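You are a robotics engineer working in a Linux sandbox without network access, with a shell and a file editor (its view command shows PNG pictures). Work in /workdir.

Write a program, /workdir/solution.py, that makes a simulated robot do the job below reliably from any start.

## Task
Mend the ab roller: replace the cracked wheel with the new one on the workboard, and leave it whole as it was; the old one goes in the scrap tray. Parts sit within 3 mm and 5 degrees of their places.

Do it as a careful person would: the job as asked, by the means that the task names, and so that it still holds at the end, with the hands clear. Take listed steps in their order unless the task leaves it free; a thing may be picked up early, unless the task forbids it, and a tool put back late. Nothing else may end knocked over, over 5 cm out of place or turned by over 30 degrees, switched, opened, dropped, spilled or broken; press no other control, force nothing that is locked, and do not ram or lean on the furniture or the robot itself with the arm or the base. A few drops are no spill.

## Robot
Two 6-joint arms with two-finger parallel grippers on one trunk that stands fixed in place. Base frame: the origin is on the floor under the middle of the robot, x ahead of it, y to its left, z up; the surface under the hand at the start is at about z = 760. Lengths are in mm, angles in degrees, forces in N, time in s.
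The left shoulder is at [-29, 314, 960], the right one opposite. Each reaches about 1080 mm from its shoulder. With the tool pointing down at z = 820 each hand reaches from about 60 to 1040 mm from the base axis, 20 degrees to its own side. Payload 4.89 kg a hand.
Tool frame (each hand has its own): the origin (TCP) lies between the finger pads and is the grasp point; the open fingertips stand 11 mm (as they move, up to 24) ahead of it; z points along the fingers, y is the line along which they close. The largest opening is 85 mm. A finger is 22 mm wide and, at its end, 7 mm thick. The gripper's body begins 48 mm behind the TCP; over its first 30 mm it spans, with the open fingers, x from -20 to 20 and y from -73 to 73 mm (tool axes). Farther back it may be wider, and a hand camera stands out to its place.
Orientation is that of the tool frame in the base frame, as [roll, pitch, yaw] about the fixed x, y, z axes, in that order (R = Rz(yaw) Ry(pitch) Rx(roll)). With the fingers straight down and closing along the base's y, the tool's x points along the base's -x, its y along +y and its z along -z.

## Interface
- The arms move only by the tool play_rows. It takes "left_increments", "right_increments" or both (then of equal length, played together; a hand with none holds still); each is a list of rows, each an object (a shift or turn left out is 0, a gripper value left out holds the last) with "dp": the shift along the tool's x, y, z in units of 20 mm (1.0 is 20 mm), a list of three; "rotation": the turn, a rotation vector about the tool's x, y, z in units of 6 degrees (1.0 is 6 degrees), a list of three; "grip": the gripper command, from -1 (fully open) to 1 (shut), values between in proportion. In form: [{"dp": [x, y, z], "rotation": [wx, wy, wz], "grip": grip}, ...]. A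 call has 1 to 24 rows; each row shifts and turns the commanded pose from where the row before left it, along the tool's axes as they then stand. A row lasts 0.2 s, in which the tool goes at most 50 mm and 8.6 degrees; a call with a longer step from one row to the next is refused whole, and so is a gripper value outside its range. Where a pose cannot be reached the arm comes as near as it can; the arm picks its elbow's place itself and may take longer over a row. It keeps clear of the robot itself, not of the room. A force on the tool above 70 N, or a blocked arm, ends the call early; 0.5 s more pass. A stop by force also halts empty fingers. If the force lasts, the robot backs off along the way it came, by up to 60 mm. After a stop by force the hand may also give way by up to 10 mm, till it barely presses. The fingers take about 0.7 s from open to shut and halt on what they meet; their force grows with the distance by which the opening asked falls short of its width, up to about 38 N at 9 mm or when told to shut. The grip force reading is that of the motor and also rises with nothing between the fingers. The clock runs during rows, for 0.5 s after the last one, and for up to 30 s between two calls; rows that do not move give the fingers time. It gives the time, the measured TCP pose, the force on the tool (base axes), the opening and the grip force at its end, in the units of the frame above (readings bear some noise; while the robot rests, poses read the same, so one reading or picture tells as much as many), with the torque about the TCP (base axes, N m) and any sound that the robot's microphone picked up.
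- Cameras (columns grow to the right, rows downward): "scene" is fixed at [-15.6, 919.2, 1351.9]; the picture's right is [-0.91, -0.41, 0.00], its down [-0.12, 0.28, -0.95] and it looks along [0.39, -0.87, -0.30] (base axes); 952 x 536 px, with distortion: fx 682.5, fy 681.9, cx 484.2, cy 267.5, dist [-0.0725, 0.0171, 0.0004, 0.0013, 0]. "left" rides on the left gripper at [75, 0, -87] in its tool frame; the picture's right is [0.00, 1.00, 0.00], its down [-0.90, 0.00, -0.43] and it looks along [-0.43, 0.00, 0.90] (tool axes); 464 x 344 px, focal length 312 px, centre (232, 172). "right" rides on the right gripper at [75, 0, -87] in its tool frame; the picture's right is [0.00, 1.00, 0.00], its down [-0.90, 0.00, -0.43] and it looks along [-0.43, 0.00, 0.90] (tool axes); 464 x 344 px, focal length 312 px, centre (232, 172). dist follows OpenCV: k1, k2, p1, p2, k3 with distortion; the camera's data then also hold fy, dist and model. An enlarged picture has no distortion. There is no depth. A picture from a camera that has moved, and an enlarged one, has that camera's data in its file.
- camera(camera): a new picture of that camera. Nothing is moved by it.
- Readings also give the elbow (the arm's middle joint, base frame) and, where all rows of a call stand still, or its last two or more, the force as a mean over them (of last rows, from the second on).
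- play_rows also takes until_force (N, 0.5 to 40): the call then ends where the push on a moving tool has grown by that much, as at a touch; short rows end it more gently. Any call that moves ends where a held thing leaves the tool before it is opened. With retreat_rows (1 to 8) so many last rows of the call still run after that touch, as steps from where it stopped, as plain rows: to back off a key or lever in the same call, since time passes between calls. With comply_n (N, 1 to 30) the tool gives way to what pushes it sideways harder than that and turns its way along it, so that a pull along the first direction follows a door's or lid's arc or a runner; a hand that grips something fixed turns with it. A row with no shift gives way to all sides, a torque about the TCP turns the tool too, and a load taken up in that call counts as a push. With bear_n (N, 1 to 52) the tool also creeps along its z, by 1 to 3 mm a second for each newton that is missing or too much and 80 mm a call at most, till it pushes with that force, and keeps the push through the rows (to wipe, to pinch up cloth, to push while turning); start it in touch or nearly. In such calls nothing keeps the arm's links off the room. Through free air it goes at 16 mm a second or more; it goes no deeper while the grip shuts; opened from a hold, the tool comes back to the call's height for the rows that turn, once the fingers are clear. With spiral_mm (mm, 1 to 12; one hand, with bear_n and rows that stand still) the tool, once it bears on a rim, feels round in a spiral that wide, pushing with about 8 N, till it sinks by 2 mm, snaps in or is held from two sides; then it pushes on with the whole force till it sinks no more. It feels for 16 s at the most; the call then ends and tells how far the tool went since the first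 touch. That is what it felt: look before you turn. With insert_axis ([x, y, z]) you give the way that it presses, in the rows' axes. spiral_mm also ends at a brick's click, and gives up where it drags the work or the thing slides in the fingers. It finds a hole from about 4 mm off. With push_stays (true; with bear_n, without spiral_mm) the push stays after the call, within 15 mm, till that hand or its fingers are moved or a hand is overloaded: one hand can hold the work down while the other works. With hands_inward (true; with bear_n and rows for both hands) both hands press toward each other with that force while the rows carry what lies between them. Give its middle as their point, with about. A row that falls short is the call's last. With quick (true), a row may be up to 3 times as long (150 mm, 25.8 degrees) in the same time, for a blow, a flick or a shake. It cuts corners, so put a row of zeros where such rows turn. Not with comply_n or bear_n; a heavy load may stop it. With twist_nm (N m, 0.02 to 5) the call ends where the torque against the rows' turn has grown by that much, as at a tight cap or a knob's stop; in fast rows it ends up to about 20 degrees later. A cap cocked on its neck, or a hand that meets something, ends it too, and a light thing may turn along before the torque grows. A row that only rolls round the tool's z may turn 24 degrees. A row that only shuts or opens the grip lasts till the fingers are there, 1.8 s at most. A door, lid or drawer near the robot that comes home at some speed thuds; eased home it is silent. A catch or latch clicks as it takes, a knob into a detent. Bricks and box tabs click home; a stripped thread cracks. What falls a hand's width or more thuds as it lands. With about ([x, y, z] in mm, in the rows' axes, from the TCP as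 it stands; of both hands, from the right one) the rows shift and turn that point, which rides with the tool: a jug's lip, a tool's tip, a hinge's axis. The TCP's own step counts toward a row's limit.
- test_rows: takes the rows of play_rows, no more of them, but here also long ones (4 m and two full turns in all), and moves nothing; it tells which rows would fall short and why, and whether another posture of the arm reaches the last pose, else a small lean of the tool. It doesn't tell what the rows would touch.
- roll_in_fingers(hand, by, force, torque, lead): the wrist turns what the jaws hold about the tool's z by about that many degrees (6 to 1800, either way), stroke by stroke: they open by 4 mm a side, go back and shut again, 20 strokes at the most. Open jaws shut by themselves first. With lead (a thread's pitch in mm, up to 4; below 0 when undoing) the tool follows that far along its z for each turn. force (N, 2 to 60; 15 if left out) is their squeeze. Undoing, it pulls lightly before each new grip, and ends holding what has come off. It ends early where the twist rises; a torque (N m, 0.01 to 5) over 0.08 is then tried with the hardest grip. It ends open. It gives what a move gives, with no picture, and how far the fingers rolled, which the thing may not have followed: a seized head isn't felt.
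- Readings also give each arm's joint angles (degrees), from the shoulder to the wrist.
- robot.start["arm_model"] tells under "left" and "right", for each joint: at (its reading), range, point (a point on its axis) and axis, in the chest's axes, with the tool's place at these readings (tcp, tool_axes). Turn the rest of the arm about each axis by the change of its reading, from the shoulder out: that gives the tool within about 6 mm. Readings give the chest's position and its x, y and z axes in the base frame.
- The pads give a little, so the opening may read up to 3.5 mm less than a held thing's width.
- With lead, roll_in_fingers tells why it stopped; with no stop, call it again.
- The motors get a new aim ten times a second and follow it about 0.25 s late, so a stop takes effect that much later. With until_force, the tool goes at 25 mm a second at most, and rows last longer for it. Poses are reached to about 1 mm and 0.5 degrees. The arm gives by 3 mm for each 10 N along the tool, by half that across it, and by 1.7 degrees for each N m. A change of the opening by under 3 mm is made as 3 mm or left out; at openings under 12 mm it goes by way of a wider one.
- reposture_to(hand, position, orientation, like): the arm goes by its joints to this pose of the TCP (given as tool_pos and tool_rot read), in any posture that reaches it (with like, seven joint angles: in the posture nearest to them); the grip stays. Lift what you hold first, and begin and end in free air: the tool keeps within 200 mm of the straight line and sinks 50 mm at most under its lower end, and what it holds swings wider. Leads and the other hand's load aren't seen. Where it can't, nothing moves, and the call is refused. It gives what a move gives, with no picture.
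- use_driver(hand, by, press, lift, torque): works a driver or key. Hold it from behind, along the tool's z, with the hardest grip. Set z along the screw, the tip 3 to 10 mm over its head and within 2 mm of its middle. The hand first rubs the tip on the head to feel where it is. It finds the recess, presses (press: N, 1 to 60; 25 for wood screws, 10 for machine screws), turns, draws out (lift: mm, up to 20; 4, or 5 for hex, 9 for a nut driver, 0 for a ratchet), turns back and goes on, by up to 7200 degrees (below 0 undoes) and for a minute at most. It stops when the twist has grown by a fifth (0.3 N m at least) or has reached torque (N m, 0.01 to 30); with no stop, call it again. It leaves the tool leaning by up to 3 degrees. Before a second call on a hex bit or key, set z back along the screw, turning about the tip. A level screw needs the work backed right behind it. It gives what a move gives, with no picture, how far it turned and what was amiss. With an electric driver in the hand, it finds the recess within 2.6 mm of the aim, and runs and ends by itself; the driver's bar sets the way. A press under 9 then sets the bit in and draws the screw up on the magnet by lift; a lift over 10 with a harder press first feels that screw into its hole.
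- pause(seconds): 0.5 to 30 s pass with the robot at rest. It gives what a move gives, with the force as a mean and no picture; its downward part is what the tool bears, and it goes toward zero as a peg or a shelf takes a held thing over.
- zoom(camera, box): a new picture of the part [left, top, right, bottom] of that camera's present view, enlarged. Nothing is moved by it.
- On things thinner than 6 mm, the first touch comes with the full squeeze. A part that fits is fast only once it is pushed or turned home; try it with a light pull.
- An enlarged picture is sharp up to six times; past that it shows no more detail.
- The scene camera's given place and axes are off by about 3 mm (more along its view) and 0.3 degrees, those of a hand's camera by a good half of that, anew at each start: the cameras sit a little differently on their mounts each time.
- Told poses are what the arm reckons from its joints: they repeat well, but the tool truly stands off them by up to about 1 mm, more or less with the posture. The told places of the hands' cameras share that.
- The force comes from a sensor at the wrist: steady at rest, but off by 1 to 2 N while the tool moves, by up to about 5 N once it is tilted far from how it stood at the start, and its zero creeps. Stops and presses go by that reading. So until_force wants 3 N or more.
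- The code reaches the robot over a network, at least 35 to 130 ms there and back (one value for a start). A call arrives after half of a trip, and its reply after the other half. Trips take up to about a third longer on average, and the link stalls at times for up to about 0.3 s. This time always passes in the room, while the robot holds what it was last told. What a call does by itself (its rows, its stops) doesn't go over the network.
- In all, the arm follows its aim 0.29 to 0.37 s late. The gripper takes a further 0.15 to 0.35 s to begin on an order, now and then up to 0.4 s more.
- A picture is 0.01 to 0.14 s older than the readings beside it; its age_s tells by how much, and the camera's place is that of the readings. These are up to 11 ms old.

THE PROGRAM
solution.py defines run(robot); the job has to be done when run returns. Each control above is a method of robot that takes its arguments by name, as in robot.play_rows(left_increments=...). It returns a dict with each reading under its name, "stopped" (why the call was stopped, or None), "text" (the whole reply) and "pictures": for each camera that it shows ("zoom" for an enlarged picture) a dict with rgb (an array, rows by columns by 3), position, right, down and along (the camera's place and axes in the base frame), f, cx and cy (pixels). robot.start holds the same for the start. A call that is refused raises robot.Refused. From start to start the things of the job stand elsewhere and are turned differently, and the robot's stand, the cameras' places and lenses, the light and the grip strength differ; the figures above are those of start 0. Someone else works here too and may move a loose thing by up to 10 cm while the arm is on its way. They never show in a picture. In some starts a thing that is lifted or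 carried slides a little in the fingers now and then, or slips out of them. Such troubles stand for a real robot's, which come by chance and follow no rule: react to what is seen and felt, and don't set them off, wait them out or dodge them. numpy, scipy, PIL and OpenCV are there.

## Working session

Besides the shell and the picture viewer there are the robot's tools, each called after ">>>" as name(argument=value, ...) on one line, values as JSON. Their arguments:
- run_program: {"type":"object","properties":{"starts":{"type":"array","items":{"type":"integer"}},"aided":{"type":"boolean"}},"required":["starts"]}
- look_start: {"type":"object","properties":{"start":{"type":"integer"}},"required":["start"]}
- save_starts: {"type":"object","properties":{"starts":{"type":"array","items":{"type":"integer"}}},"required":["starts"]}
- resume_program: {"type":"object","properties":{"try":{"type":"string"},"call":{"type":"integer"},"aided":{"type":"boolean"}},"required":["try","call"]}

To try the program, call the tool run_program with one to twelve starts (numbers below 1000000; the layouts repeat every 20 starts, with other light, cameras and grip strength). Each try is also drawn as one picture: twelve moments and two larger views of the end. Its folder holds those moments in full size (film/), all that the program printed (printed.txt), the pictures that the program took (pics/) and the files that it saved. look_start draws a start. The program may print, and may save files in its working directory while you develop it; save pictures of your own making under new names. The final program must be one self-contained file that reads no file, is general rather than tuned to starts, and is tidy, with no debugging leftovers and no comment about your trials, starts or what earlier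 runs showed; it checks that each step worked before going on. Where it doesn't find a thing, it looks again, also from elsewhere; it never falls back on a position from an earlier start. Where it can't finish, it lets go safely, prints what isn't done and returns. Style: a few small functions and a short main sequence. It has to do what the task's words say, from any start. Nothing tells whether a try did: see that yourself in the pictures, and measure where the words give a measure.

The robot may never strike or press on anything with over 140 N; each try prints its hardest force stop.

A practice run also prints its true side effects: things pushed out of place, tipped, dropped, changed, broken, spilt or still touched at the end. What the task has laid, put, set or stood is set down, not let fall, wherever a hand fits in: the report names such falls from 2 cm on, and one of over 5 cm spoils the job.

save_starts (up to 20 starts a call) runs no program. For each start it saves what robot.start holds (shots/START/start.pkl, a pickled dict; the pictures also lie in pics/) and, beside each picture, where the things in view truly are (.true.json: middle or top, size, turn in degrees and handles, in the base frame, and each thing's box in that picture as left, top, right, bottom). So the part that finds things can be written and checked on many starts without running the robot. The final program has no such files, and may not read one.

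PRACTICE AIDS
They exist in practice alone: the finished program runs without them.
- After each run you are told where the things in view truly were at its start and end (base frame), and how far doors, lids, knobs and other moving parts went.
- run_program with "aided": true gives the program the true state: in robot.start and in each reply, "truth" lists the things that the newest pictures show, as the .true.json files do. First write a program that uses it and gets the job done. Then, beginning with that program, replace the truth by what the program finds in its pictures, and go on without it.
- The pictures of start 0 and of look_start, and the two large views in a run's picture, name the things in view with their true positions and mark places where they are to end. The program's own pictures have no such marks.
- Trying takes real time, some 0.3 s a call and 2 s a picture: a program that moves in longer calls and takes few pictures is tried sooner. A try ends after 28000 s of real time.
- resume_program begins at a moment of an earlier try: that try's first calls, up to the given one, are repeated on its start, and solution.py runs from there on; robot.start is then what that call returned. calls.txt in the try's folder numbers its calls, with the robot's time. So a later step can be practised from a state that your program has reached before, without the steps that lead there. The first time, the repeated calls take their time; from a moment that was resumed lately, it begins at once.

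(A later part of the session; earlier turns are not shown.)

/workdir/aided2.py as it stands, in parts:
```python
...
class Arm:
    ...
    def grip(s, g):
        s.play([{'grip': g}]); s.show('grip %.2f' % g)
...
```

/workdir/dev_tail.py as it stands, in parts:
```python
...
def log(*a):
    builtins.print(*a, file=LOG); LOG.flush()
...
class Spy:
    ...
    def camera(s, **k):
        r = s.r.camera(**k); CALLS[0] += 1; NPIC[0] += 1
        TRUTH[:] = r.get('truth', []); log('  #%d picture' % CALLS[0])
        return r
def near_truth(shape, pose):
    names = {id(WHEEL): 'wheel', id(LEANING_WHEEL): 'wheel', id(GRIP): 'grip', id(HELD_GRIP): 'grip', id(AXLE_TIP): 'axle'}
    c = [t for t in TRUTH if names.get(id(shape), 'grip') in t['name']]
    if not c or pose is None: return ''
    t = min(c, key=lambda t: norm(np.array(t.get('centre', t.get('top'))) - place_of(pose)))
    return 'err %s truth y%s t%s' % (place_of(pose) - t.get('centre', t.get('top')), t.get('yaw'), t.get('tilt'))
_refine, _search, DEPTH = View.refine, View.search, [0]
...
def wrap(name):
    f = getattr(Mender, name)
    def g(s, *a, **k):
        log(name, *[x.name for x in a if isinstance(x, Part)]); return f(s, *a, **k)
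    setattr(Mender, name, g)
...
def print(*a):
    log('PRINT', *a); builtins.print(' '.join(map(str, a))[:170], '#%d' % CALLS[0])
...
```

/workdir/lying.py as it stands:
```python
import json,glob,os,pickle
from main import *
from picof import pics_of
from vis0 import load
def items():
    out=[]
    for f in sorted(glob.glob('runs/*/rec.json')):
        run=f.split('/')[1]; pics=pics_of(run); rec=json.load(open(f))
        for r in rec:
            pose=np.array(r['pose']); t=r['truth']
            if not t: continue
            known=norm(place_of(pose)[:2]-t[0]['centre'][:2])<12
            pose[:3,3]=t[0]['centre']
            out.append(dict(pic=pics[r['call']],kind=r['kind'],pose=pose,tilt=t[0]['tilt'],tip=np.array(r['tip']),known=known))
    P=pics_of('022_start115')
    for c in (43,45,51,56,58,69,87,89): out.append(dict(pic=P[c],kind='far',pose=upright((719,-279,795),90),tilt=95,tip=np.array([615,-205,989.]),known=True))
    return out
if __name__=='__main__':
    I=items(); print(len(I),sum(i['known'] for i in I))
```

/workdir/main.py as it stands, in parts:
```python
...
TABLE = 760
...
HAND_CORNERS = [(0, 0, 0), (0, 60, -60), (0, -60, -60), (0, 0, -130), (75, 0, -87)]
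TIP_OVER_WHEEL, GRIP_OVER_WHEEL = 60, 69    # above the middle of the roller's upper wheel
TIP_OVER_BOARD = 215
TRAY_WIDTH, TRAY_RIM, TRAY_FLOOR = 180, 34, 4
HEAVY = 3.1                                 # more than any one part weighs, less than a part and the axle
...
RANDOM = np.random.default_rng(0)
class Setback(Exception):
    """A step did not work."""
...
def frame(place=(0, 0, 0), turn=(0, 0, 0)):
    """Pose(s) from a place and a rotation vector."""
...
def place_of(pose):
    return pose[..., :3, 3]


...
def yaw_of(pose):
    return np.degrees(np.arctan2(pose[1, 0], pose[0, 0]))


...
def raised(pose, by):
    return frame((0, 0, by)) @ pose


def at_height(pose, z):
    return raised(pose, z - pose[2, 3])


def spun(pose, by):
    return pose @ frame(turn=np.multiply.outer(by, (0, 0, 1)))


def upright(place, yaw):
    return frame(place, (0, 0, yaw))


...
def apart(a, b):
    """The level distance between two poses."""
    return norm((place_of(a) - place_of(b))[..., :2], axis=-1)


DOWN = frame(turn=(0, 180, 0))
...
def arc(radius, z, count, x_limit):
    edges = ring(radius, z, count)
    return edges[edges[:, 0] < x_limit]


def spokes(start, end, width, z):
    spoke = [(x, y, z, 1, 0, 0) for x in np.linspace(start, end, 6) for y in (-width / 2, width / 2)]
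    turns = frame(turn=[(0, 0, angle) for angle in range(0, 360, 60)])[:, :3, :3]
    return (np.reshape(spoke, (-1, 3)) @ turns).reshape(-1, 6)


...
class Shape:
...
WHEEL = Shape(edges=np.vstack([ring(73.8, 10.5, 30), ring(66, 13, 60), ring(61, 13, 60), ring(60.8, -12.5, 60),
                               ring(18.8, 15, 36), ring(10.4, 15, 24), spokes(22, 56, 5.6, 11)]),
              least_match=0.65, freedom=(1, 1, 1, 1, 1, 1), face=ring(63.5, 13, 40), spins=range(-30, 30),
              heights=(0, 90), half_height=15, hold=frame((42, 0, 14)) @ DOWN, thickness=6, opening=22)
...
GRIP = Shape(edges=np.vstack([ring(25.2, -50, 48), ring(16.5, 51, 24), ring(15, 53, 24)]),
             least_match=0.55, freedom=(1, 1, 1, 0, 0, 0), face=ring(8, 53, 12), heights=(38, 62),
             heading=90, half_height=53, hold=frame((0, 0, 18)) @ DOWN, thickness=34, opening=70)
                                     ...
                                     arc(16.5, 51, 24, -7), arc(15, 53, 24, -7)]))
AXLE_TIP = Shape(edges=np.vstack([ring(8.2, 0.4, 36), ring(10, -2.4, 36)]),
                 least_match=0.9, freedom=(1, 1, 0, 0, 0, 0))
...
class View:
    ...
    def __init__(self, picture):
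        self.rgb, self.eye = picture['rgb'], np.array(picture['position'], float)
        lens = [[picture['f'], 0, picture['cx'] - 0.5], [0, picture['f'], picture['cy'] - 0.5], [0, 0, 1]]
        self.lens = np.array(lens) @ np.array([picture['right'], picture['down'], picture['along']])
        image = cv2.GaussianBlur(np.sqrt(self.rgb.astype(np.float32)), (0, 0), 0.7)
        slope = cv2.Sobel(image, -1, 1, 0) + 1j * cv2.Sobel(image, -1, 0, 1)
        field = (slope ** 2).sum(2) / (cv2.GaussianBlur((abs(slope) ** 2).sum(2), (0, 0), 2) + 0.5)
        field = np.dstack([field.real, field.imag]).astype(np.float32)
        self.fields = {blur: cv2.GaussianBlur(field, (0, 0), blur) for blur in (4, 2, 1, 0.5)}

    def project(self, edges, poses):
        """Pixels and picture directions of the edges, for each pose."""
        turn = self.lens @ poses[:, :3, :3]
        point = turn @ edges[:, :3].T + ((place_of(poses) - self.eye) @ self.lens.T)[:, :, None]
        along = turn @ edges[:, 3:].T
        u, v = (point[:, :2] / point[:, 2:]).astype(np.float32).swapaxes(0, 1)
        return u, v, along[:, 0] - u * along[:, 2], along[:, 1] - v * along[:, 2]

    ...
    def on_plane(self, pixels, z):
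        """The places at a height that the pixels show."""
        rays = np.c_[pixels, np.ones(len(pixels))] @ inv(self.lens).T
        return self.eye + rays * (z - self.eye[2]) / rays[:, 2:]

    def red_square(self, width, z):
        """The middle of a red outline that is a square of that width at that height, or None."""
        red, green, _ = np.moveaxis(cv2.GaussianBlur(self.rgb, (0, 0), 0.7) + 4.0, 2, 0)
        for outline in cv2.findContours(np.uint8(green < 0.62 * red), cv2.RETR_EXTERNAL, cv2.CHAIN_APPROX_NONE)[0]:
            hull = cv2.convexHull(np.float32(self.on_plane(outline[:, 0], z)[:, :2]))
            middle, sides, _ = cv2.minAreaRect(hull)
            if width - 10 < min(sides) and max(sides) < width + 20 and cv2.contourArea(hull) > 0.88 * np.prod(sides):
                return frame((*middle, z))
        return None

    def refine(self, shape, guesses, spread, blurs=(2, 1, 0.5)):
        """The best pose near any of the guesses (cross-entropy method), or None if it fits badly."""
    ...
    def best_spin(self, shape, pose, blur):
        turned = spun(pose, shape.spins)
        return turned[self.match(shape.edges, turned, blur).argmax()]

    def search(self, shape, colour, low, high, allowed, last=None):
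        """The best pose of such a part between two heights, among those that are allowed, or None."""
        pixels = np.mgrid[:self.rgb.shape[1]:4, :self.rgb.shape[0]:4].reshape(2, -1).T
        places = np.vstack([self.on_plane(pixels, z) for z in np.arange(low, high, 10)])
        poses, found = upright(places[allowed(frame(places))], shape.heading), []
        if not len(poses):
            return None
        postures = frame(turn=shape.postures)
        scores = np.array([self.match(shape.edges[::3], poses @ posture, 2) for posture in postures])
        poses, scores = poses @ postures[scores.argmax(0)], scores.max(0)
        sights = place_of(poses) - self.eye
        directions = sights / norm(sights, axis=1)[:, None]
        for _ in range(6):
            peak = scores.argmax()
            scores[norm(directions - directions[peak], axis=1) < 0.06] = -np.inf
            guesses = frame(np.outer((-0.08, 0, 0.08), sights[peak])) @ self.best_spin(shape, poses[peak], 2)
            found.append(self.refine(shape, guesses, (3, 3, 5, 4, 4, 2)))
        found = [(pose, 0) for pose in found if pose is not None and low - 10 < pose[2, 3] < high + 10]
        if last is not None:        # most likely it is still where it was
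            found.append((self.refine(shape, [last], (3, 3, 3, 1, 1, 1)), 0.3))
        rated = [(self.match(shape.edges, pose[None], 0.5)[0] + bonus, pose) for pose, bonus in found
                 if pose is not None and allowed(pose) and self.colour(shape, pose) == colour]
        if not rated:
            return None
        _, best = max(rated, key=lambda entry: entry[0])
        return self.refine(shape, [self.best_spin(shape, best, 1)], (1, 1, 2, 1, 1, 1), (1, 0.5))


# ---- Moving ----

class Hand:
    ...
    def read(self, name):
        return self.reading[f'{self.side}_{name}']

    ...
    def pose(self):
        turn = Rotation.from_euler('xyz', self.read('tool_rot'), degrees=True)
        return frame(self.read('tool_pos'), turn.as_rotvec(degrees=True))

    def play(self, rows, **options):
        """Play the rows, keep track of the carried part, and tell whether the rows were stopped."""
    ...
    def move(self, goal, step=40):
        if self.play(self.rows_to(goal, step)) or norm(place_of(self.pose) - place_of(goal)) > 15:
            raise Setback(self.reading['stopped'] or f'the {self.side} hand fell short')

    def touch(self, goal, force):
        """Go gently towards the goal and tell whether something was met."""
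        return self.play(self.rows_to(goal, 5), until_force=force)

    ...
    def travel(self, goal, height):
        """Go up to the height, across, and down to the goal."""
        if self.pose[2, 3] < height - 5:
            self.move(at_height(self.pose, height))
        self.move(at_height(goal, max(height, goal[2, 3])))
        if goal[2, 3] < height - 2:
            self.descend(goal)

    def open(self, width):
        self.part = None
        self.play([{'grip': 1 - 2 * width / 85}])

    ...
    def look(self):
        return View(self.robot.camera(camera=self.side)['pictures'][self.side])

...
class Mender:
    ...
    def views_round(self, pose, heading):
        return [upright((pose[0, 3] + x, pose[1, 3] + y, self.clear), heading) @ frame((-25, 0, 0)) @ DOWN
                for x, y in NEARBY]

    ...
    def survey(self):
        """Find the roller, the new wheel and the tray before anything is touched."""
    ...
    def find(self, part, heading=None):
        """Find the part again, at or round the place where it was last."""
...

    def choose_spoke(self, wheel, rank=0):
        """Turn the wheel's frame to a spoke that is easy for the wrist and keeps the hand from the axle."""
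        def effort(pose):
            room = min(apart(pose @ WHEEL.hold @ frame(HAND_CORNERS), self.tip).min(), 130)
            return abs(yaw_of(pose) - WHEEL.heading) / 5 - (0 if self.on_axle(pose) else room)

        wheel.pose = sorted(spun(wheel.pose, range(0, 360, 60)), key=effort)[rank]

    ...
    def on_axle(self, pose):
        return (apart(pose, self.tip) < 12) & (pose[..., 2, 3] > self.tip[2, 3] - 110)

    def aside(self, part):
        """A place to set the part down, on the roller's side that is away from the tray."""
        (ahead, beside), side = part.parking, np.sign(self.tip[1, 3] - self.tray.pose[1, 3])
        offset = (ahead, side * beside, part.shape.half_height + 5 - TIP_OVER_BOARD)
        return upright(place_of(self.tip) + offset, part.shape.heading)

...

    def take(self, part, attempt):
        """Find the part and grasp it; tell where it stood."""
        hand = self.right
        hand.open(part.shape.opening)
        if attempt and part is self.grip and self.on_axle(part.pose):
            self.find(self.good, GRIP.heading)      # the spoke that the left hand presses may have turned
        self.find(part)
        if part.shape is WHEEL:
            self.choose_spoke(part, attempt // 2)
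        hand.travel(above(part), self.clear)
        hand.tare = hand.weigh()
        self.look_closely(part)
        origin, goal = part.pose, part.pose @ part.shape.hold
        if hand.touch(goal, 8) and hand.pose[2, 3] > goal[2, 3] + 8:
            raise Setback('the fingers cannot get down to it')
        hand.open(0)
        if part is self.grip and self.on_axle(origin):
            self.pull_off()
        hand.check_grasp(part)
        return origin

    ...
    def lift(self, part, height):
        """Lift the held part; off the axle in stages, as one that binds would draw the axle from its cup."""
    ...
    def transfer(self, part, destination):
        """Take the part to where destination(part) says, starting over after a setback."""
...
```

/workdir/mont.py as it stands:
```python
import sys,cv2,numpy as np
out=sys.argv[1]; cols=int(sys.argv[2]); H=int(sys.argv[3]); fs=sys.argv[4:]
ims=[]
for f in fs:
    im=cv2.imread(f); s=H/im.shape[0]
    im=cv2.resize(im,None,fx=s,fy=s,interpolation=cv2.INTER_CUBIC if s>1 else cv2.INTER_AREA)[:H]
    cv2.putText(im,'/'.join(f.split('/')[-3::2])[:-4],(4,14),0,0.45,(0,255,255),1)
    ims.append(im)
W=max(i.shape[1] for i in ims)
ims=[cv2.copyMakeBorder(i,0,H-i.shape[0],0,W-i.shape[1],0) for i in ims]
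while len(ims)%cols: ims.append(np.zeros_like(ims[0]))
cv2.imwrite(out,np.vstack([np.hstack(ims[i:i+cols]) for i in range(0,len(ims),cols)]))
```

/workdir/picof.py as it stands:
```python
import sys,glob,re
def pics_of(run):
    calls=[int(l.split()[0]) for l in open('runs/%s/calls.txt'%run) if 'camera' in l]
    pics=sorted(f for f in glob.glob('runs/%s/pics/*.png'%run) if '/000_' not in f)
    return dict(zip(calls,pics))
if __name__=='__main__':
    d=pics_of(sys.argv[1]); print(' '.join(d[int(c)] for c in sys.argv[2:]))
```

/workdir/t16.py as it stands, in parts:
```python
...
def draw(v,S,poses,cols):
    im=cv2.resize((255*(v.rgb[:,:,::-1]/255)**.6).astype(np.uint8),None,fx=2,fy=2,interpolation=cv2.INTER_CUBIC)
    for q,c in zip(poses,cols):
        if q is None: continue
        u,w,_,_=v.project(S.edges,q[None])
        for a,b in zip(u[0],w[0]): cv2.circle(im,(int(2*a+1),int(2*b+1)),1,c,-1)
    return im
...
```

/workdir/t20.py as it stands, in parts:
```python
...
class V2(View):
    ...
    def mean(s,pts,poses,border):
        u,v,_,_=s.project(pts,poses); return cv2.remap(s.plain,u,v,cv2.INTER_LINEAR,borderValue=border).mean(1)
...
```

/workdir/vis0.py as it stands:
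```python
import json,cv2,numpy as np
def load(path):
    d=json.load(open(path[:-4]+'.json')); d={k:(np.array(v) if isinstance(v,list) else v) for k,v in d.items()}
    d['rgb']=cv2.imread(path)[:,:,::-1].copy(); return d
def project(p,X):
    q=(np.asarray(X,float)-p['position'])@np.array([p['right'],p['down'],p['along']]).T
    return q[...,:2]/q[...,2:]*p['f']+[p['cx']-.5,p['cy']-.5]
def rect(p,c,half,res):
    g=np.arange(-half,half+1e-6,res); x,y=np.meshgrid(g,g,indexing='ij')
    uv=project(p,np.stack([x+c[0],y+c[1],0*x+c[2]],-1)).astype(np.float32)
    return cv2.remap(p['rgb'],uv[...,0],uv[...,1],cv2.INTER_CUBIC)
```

```bash
cd /workdir; python3 - <<'E'
s=open('main.py').read()
def rep(a,b):
    global s
    assert s.count(a)==1,(a,s.count(a)); s=s.replace(a,b)
rep('''def spokes(start, end, width, z):
    spoke = [(x, y, z, 1, 0, 0) for x in np.linspace(start, end, 6) for y in (-width / 2, width / 2)]
    turns = frame(turn=[(0, 0, angle) for angle in range(0, 360, 60)])[:, :3, :3]
    return (np.reshape(spoke, (-1, 3)) @ turns).reshape(-1, 6)
''','''def lines(xs, ys, z=0):
    return np.array([(x, y, z, 1, 0, 0) for x in xs for y in ys], float)


def turned(edges, turn):
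    return (edges.reshape(-1, 3) @ frame(turn=turn)[:3, :3].T).reshape(-1, 6)


def spokes(start, end, width, z):
    spoke = lines(np.linspace(start, end, 6), (-width / 2, width / 2), z)
    return np.vstack([turned(spoke, (0, 0, angle)) for angle in range(0, 360, 60)])
''')
rep('''AXLE_TIP = Shape(''','''TOPPLE = (0, 95, 0)                             # the turn by which the grip lies on its side, flange towards -x
GRIP_ENDS = np.vstack([arc(25.2, -53, 48, 17), arc(25.2, -47, 48, 17), arc(16.5, 51, 24, 5), arc(15, 53, 24, 5)])
LYING_GRIP = Shape(edges=np.vstack([lines(np.linspace(-42, 48, 16), (-17, 17)), turned(GRIP_ENDS, TOPPLE)]),
                   least_match=1.0, freedom=(1, 1, 1, 0, 0, 1), face=lines(range(-40, 44, 6), (-7, 7)),
                   hold=frame((15, 0, 6), (0, 45, 0)) @ DOWN, opening=56)
ROUND_LYING_GRIP = np.vstack([lines(range(-36, 56, 11), (-28, -22, 22, 28)), lines((-68, 64), range(-15, 16, 6))])
AXLE_TIP = Shape(''')
rep('''        self.rgb, self.eye = picture['rgb'], np.array(picture['position'], float)
''','''        self.picture, self.rgb, self.eye = picture, picture['rgb'], np.array(picture['position'], float)
''')
rep('''    def red_square(self''','''    def places(self, z):
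        """A fine net of the places in view at a height."""
        return self.on_plane(np.mgrid[:self.rgb.shape[1]:4, :self.rgb.shape[0]:4].reshape(2, -1).T, z)

    def red_square(self''')
rep('''        pixels = np.mgrid[:self.rgb.shape[1]:4, :self.rgb.shape[0]:4].reshape(2, -1).T
        places = np.vstack([self.on_plane(pixels, z) for z in np.arange(low, high, 10)])
''','''        places = np.vstack([self.places(z) for z in np.arange(low, high, 10)])
''')
rep('''        turned = spun(pose, shape.spins)
        return turned[self.match(shape.edges, turned, blur).argmax()]
''','''        poses = spun(pose, shape.spins)
        return poses[self.match(shape.edges, poses, blur).argmax()]
''')
rep('''# ---- Moving ----
''','''class PlainView(View):
    """The picture above the fingers, for the lying grip: only being plain tells it from the dark, speckled table."""

    def __init__(self, picture):
        rgb = picture['rgb'][:int(0.625 * len(picture['rgb']))]
        smooth = cv2.morphologyEx(rgb, cv2.MORPH_OPEN, cv2.getStructuringElement(cv2.MORPH_ELLIPSE, (7, 7)))
        super().__init__({**picture, 'rgb': smooth})
        grey, ground = (cv2.GaussianBlur(np.sqrt(np.float32(image)).mean(2), (0, 0), 0.7) for image in (rgb, smooth))
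        self.plain = cv2.erode(np.float32((grey < ground + 0.5) & (grey < 1.15 * grey.mean())), np.ones((5, 5)))

    def match(self, edges, poses, blur):
        inside, outside = (cv2.remap(self.plain, *self.project(points, poses)[:2], cv2.INTER_LINEAR).mean(1)
                           for points in (LYING_GRIP.face, ROUND_LYING_GRIP))
        return super().match(edges, poses, blur) + 3 * inside - outside - 2

    def lying_grip(self, z, least_x):
        """The pose of the grip if it lies at about that height, or None."""
        poses = frame(self.places(z))
        poses, yaws = poses[poses[:, 0, 3] > least_x], np.arange(0, 180, 15)
        if not len(poses):
            return None
        scores = np.array([self.match(LYING_GRIP.edges[::3], spun(poses, yaw), 2) for yaw in yaws])
        yaw, place = np.unravel_index(scores.argmax(), scores.shape)
        ends = spun(poses[place], yaws[yaw] + np.array([0, 180]))
        return self.refine(LYING_GRIP, [end @ frame((x, 0, 0)) for end in ends for x in (-8, 0, 8)], (4, 3, 5, 0, 0, 4))


# ---- Moving ----
''')
rep('''    def choose_spoke(self, wheel, rank=0):''','''    def room(self, tool):
        """How far the hand keeps from the axle at that pose."""
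        return apart(tool @ frame(HAND_CORNERS), self.tip).min()

    def choose_spoke(self, wheel, rank=0):''')
rep('''            room = min(apart(pose @ WHEEL.hold @ frame(HAND_CORNERS), self.tip).min(), 130)
''','''            room = min(self.room(pose @ WHEEL.hold), 130)
''')
rep('''    def take(self, part, attempt):
        """Find the part and grasp it; tell where it stood."""
        hand = self.right
        hand.open(part.shape.opening)
        if attempt and part is self.grip and self.on_axle(part.pose):
            self.find(self.good, GRIP.heading)      # the spoke that the left hand presses may have turned
''','''    def crosswise(self, lying, rank=0):
        """A hold from above on the lying grip that keeps the hand from the axle."""
        holds = [upright((x, 0, 0), yaw) @ DOWN for x in (-22, 22) for yaw in (0, 180)]
        return sorted(holds, key=lambda hold: -self.room(lying @ hold))[rank % len(holds)]

    def find_toppled(self):
        """The grip's pose if it lies on its side, as a second look from nearer confirms; else None."""
        def spot():
            return PlainView(self.right.look().picture).lying_grip(self.board + 15, self.tip[0, 3] - BOARD_EDGE)

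        for viewpoint in self.views_round(self.aside(self.grip), GRIP.heading):
            with suppress(Setback):
                self.right.travel(viewpoint, self.clear)
                if (pose := spot()) is None:
                    continue
                over = at_height(upright(place_of(pose), yaw_of(pose @ self.crosswise(pose) @ DOWN)), self.board + 190)
                self.right.travel(over @ DOWN, self.clear)
                if (pose := spot()) is not None:
                    return pose
        return None

    def shift_lying(self, start, end, height):
        """Grasp the lying grip just off the surface that the fingertips feel, and set it down at the end pose."""
        hand = self.right
        hand.open(LYING_GRIP.opening)
        hand.travel(raised(start, 60), height)
        if not hand.touch(at_height(start, TABLE), 6) or hand.pose[2, 3] > self.board + 30:
            raise Setback('the fingers cannot get down to it')
        hand.move(raised(hand.pose, 9))
        hand.open(0)
        try:
            if not hand.holds(self.grip):
                raise Setback('the fingers missed it')
            hand.travel(raised(end, 30), height)
        finally:
            hand.touch(at_height(hand.pose, TABLE), 5)
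            hand.open(LYING_GRIP.opening)

    def stand_up(self, lying, rank):
        """Lay the toppled grip in the open, take it slantwise there and turn it onto its flange."""
        laid, stood, hold = self.aside(self.good), self.aside(self.grip), self.crosswise(lying, rank)
        self.shift_lying(lying @ hold, laid @ hold, self.clear)
        self.shift_lying(laid @ LYING_GRIP.hold, stood @ inv(frame(turn=TOPPLE)) @ LYING_GRIP.hold, self.board + 140)
        self.grip.pose = stood

    def take(self, part, attempt):
        """Find the part and grasp it; tell where it stood."""
        hand = self.right
        hand.open(part.shape.opening)
        if attempt and part is self.grip:
            if (lying := self.find_toppled()) is not None:
                self.stand_up(lying, (attempt - 1) // 2)
            elif self.on_axle(part.pose):
                self.find(self.good, GRIP.heading)      # the spoke that the left hand presses may have turned
''')
rep('''TIP_OVER_BOARD = 215
''','''TIP_OVER_BOARD, BOARD_EDGE = 215, 90        # the latter: how far the board reaches from the axle towards the robot
''')
open('main.py','w').write(s)
E
awk 'length>120' main.py; wc -l main.py
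cat > t25.py <<'E'
import sys,time
from lying import *
import main
half=int(sys.argv[1]); main.LYING_GRIP.least_match=-9; out=[]
def go(pic,tip):
    v=PlainView(load(pic)); t=time.time(); q=v.lying_grip(tip[2]-200,tip[0]-90)
    return v,q,(-9 if q is None else v.match(LYING_GRIP.edges,q[None],.5)[0]),time.time()-t
for i in [i for i in items() if i['known'] and i['kind']!='near'][half::2]:
    v,q,s,t=go(i['pic'],i['tip']); u,w,_,_=v.project(LYING_GRIP.edges,i['pose'][None])
    out.append(('pos',i['kind'],i['pic'],((u>0)&(u<463)&(w>0)&(w<215)).mean(),s,None if q is None else inv(i['pose'])@q,t))
import re
neg=[]
for d in sorted(glob.glob('runs/02[12]_*')):
    if d.endswith(('115','105')): continue
    for c,f in pics_of(d[5:]).items():
        p=json.load(open(f[:-4]+'.json'))
        if 1170<p['position'][2]<1215: neg.append((f,d))
AX={}
for s in range(20):
    for f in glob.glob(f'shots/{s}/pics/*.true.json'):
        for t in json.load(open(f))['things']:
            if t['name']=='roller grip': AX[s]=np.array(t['centre'][:2]+[989.])
for f,d in neg[half::2]:
    v,q,s,t=go(f,AX[int(d[-3:])%20]); out.append(('neg','',f,0,s,q,t))
pickle.dump(out,open('h%d.pkl'%half,'wb'))
E
export OMP_NUM_THREADS=1 OPENBLAS_NUM_THREADS=1; python3 t25.py 0 & python3 t25.py 1; wait; cat > t26.py <<'E'
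import pickle
from main import *
R=pickle.load(open('h0.pkl','rb'))+pickle.load(open('h1.pkl','rb'))
pc=lambda a,q=(0,10,50):np.percentile(a,q).round(2)
for kinds in (('far','fallen'),('mid',)):
    A=[r for r in R if r[1] in kinds and r[3]>.95]; H=[r for r in A if norm(place_of(r[5])[:2])<25]
    print(kinds,len(A),'hit',len(H),'flips',[(r[2][14:-10],round(r[4],2)) for r in H if abs(yaw_of(r[5]))>90],'score',pc([r[4] for r in H]),'err',abs(np.array([place_of(r[5]) for r in H])).max(0).round(0),'t',round(max(r[6] for r in A),1))
    print('  others',sorted([(round(r[4],2),round(r[3],1),round(norm(place_of(r[5])[:2]))) for r in R if r[1] in kinds and r[3]<=.95])[::-1][:12])
N=[r for r in R if r[0]=='neg']; print(len(N),pc([r[4] for r in N],(50,90,95,99,100))); print([(round(r[4],2),r[2]) for r in sorted(N,key=lambda r:-r[4])[:8]])
E
python3 t26.py
```

```text
724 main.py
('far', 'fallen') 34 hit 33 flips [('56/pics/115', np.float64(1.02)), ('64/pics/109', np.float64(1.38)), ('64/pics/171', np.float64(1.61)), ('56/pics/082', np.float64(1.28)), ('64/pics/107', np.float64(1.28))] score [1.02 1.26 1.54] err [14. 13. 45.] t 1.2
  others [(np.float64(1.61), np.float64(0.8), 11), (np.float64(1.47), np.float64(0.8), 1), (np.float64(1.39), np.float64(0.7), 1), (np.float64(1.31), np.float64(0.6), 434), (np.float64(1.26), np.float64(0.4), 417), (np.float64(1.24), np.float64(0.9), 2), (np.float64(1.24), np.float64(0.6), 493), (np.float64(1.23), np.float64(0.8), 5), (np.float64(1.23), np.float64(0.7), 11), (np.float64(1.22), np.float64(0.3), 533), (np.float64(1.22), np.float64(0.3), 284), (np.float64(1.19), np.float64(0.3), 254)]
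('mid',) 22 hit 21 flips [('64/pics/113', np.float64(1.03))] score [1.03 1.22 1.43] err [ 9. 17. 10.] t 1.3
  others []
305 [1.12 1.31 1.36 1.39 1.48]
[(np.float64(1.48), 'runs/021_start100/pics/040_right.png'), (np.float64(1.41), 'runs/022_start110/pics/177_right.png'), (np.float64(1.4), 'runs/022_start110/pics/130_right.png'), (np.float64(1.39), 'runs/021_start100/pics/015_right.png'), (np.float64(1.39), 'runs/021_start100/pics/253_right.png'), (np.float64(1.38), 'runs/022_start112/pics/071_right.png'), (np.float64(1.38), 'runs/022_start110/pics/043_right.png'), (np.float64(1.38), 'runs/022_start110/pics/010_right.png')]
```

```bash
cd /workdir; cat > t27.py <<'E'
import pickle
from t16 import draw
from lying import *
R=pickle.load(open('h0.pkl','rb'))+pickle.load(open('h1.pkl','rb'))
I={i['pic']:i for i in items()}
N=sorted([r for r in R if r[0]=='neg'],key=lambda r:-r[4])
B=[r for r in R if r[0]=='pos' and r[5] is not None and (norm(place_of(r[5])[:2])>25 or (r[1]=='mid' and abs(yaw_of(r[5]))>90))]
B=sorted(B,key=lambda r:-r[4]-(r[3]>.95))[:9]
for n,r in enumerate(N[:36:4]+B):
    q=r[5] if r[0]=='neg' else I[r[2]]['pose']@r[5]
    im=draw(PlainView(load(r[2])),LYING_GRIP,[q],[(0,0,255)]); cv2.putText(im,'%.2f'%r[4],(10,70),0,1.2,(0,255,255),2); cv2.imwrite('pics/n%02d.png'%n,im)
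E
python3 t27.py; python3 mont.py pics/m.png 3 215 pics/n0?.png pics/n1[0-7].png
```

```text
(no output)
```

View /workdir/pics/m.png

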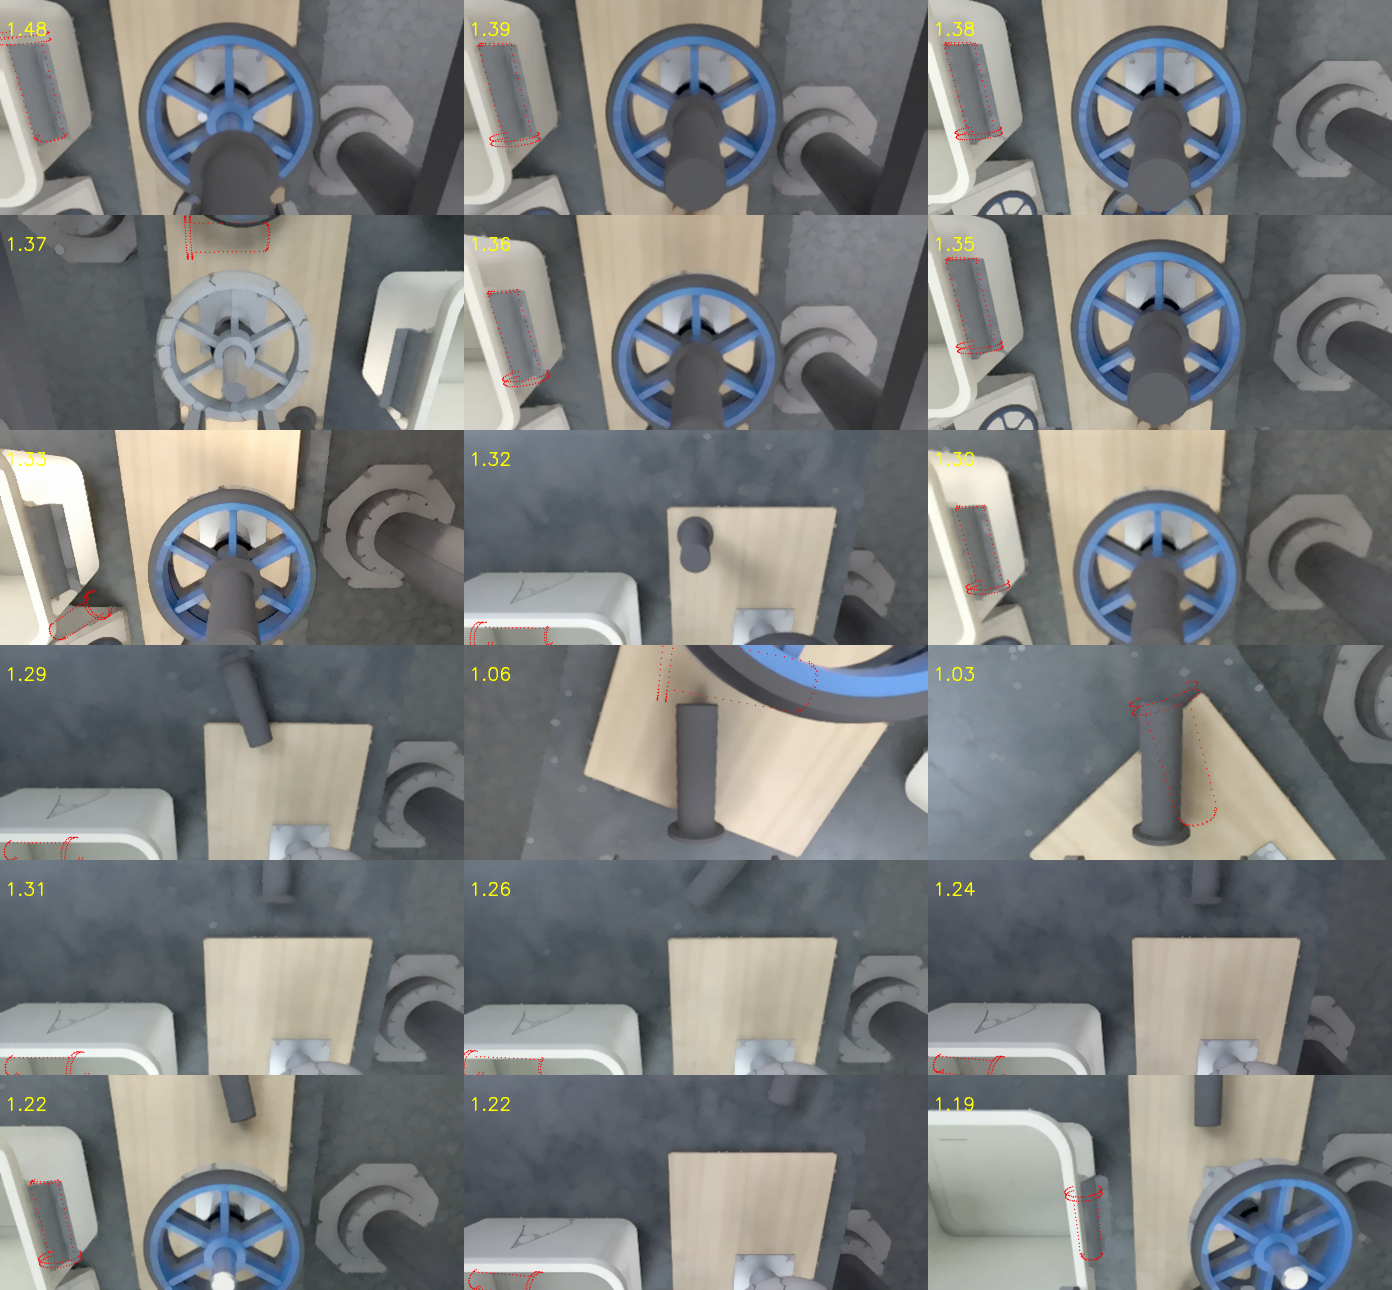

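```bash
cd /workdir; cat > t28.py <<'E'
import pickle
from lying import *
R=pickle.load(open('h0.pkl','rb'))+pickle.load(open('h1.pkl','rb'))
I={i['pic']:i for i in items()}
P=[];N=[]
for r in R:
    if r[5] is None: continue
    pos=r[0]=='pos' and r[3]>.95
    if not pos and not (r[0]=='neg' and r[4]>1): continue
    v=PlainView(load(r[2])); q=I[r[2]]['pose'] if pos else r[5]
    g=np.sqrt(np.float32(v.rgb)).mean(2); u,w,_,_=v.project(LYING_GRIP.face,q[None]); b=np.percentile(cv2.remap(g,u,w,1),90 if pos else 70)
    (P if pos else N).append([b/x for x in (1,g.mean(),*np.percentile(g,(5,15,25)))])
print(np.percentile(P,(0,50,90,100),axis=0).round(2)); print(np.percentile(N,(0,10,25,50,100),axis=0).round(2))
E
python3 t28.py
```

```text
[[7.09 0.77 1.13 1.02 0.98]
 [7.67 0.9  1.31 1.2  1.13]
 [8.29 1.06 1.42 1.27 1.19]
 [8.64 1.12 1.89 1.36 1.31]]
[[ 5.29  0.64  1.03  0.88  0.83]
 [ 6.81  0.84  1.4   1.18  1.08]
 [ 7.3   0.87  1.48  1.26  1.17]
 [ 7.83  0.91  1.61  1.33  1.22]
 [10.9   1.17  2.08  1.75  1.63]]
```

```bash
cd /workdir; python3 - <<'E'
s=open('main.py').read()
def rep(a,b):
    global s
    assert s.count(a)==1,(a,s.count(a)); s=s.replace(a,b)
a=s.index("    def lying_grip(self"); b=s.index("# ---- Moving ----")
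s=s[:a]+'''    def guess(self, z, allowed):
        """The allowed pose at that height in which the grip is most likely to lie."""
        poses, yaws = frame(self.places(z)), range(0, 180, 15)
        poses = poses[allowed(poses)]
        if not len(poses):
            raise Setback('there is nowhere to look')
        scores = np.array([self.match(LYING_GRIP.edges[::3], spun(poses, yaw), 2) for yaw in yaws])
        yaw, place = np.unravel_index(scores.argmax(), scores.shape)
        return spun(poses[place], yaws[yaw])

    def confirm(self, guess, heights):
        """The lying grip's pose near the guess, with its flange at either end."""
        guesses = [at_height(guess, z) @ upright((x, 0, 0), end) for z in heights for x in (-6, 6) for end in (0, 180)]
        pose = self.refine(LYING_GRIP, guesses, (4, 4, 0, 0, 0, 4))
        if pose is None or apart(pose, guess) > 20:
            raise Setback('it does not lie there')
        return pose


'''+s[b:]
rep("least_match=1.0, freedom=(1, 1, 1, 0, 0, 1)","least_match=1.0, freedom=(1, 1, 0, 0, 0, 1)")
a=s.index("    def find_toppled(self"); b=s.index("    def shift_lying(")
s=s[:a]+'''    def find_toppled(self):
        """The grip's pose if it lies on its side, as a second look from nearer confirms; else None."""
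        hand, middle, heights = self.right, self.aside(self.grip), np.add((TABLE, self.board), LYING_GRIP.half_height)

        def allowed(poses):
            return (apart(poses, middle) < 280) & (poses[:, 0, 3] > self.tip[0, 3] - BOARD_EDGE)

        for viewpoint in self.views_round(middle, GRIP.heading):
            with suppress(Setback):
                hand.travel(viewpoint, self.clear)
                view = PlainView(hand.look().picture)
                pose = view.confirm(view.guess(heights.mean(), allowed), heights)
                over = upright(place_of(pose), yaw_of(pose @ self.crosswise(pose) @ DOWN)) @ DOWN
                hand.travel(at_height(over, self.board + 190), self.clear)
                return PlainView(hand.look().picture).confirm(pose, heights)
        return None

'''+s[b:]
rep("hold=frame((15, 0, 6), (0, 45, 0)) @ DOWN, opening=56","half_height=21, hold=frame((15, 0, 6), (0, 45, 0)) @ DOWN, opening=56")
rep('''        if attempt and part is self.grip:
            if (lying := self.find_toppled()) is not None:
                self.stand_up(lying, (attempt - 1) // 2)
            elif self.on_axle(part.pose):
                self.find(self.good, GRIP.heading)      # the spoke that the left hand presses may have turned
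''','''        if attempt % 2 and part is self.grip and (lying := self.find_toppled()) is not None:
            self.stand_up(lying, attempt // 2)
        if attempt and part is self.grip and self.on_axle(part.pose):
            self.find(self.good, GRIP.heading)      # the spoke that the left hand presses may have turned
''')
open('main.py','w').write(s)
t=open('t25.py').read()
a=t.index('def go(');b=t.index('for i in [i for')
t=t[:a]+'''def go(pic,tip,g=None):
    v=PlainView(load(pic)); t=time.time(); H=np.array([781,795.]); mid=frame(tip+(105,-155,0))
    try: q=v.confirm(v.guess(788,lambda P:(apart(P,mid)<280)&(P[:,0,3]>tip[0]-90)) if g is None else g,H)
    except Setback: q=None
    return v,q,(-9 if q is None else v.match(LYING_GRIP.edges,q[None],.5)[0]),time.time()-t
'''+t[b:]
t=t.replace("go(i['pic'],i['tip'])","go(i['pic'],i['tip'],i['pose']@upright(RANDOM.normal(0,4,3),RANDOM.normal(0,3)) if i['kind']=='mid' else None)")
open('t25.py','w').write(t)
t=open('t26.py').read()
t=t.replace("H=[r for r in A if norm","H=[r for r in A if r[5] is not None and norm").replace("(round(r[4],2),round(r[3],1),round(norm(place_of(r[5])[:2]))) for r in R if","'%.2f v%.1f d%.0f'%(r[4],r[3],norm(place_of(r[5])[:2])) for r in R if r[5] is not None and").replace("round(r[4],2)","float(round(r[4],2))")
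open('t26.py','w').write(t)
E
awk 'length>120' main.py; export OMP_NUM_THREADS=1 OPENBLAS_NUM_THREADS=1; python3 t25.py 0 & python3 t25.py 1; wait; python3 t26.py
```

```text
('far', 'fallen') 34 hit 34 flips [('56/pics/115', 1.02), ('64/pics/171', 1.6)] score [1.02 1.21 1.6 ] err [ 9. 10. 14.] t 1.2
  others ['1.59 v0.8 d2', '1.39 v0.7 d1', '1.38 v0.8 d2', '1.24 v0.9 d3', '1.22 v0.8 d1', '1.12 v0.6 d299', '1.12 v0.3 d300', '1.06 v0.3 d244', '1.03 v0.8 d5', '1.01 v0.3 d57', '1.00 v0.7 d10', '0.99 v0.4 d39']
('mid',) 22 hit 22 flips [] score [1.09 1.28 1.42] err [ 9.  3. 14.] t 0.5
  others []
305 [1.06 1.22 1.27 1.35 1.4 ]
[(1.4, 'runs/022_start110/pics/177_right.png'), (1.38, 'runs/022_start112/pics/071_right.png'), (1.35, 'runs/022_start110/pics/130_right.png'), (1.35, 'runs/021_start100/pics/107_right.png'), (1.32, 'runs/022_start110/pics/020_right.png'), (1.32, 'runs/022_start110/pics/017_right.png'), (1.3, 'runs/022_start110/pics/275_right.png'), (1.3, 'runs/021_start106/pics/105_right.png')]
```

```bash
cd /workdir; cat > dev_top.py <<'E'

import builtins
_confirm = PlainView.confirm
def confirm(s, guess, heights):
    LYING_GRIP.least_match = -9; DEPTH[0] += 1
    guesses = [at_height(guess, z) @ upright((x, 0, 0), end) for z in heights for x in (-6, 6) for end in (0, 180)]
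    p = s.refine(LYING_GRIP, guesses, (4, 4, 0, 0, 0, 4)); LYING_GRIP.least_match = LEAST; DEPTH[0] -= 1
    sc = s.match(LYING_GRIP.edges, p[None], .5)[0]
    log('    confirm', 'NEAR' if s.eye[2] < 1100 else 'far', P(p), 's%.2f d%.0f' % (sc, apart(p, guess)), near_truth(GRIP, p))
    if sc < LEAST or apart(p, guess) > 20: raise Setback('no')
    return p
LEAST = LYING_GRIP.least_match
PlainView.confirm = confirm
for n in ('find_toppled', 'stand_up', 'shift_lying'): wrap(n)
_put = Mender.put
DROP = []
def put(s, part, target):
    if not DROP: return _put(s, part, target)
    g = DROP.pop(); hand = s.right
    s.lift(part, s.tip[2, 3] + 93)
    f = g.choice([1, 1, g.uniform(0.3, 1)]); xy = place_of(s.tip) + f * (place_of(s.aside(part)) - place_of(s.tip))
    z = s.tip[2, 3] + 93 if f < 1 else s.board + g.uniform(90, 250)
    goal = upright((xy[0], xy[1], z), 90); hand.travel(goal @ GRIP.hold, hand.pose[2, 3])
    a = g.uniform(0, 2 * np.pi); tilt = g.uniform(15, 35)
    hand.move(frame(place_of(goal), (tilt * np.cos(a), tilt * np.sin(a), 0)) @ frame(turn=(0, 0, 90)) @ GRIP.hold)
    hand.open(70); hand.play([{}] * 8); hand.move(at_height(goal @ GRIP.hold, s.clear))
    t = [x for x in hand.robot.r.camera(camera='right').get('truth', []) + hand.robot.r.camera(camera='scene').get('truth', []) if x['name'] == 'roller grip']; CALLS[0] += 2
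    print('DROP', [((np.array(x['centre']) - place_of(s.tip) + (0, 0, 215)).round(), x['tilt']) for x in t[:1]])
    raise Setback('injected')
Mender.put = put
def run(robot):
    robot = Spy(robot); job = Mender(robot)
    g = np.random.default_rng(int(robot.start['pictures']['scene']['rgb'].astype(np.int64).sum()))
    try:
        job.survey(); job.right.open(70)
        if CHECKS: print('on axle', P(job.find_toppled()))
        job.transfer(job.grip, job.aside)
        if CHECKS: print('upright', P(job.find_toppled()))
        for i in range(ROUNDS):
            DROP.append(g); job.transfer(job.grip, job.aside); print('ok')
    except Setback as e: print('ended', e)
E
(cat main.py dev_tail.py dev_top.py; echo "CHECKS=True; ROUNDS=4") > solution.py
```

```text
(no output)
```

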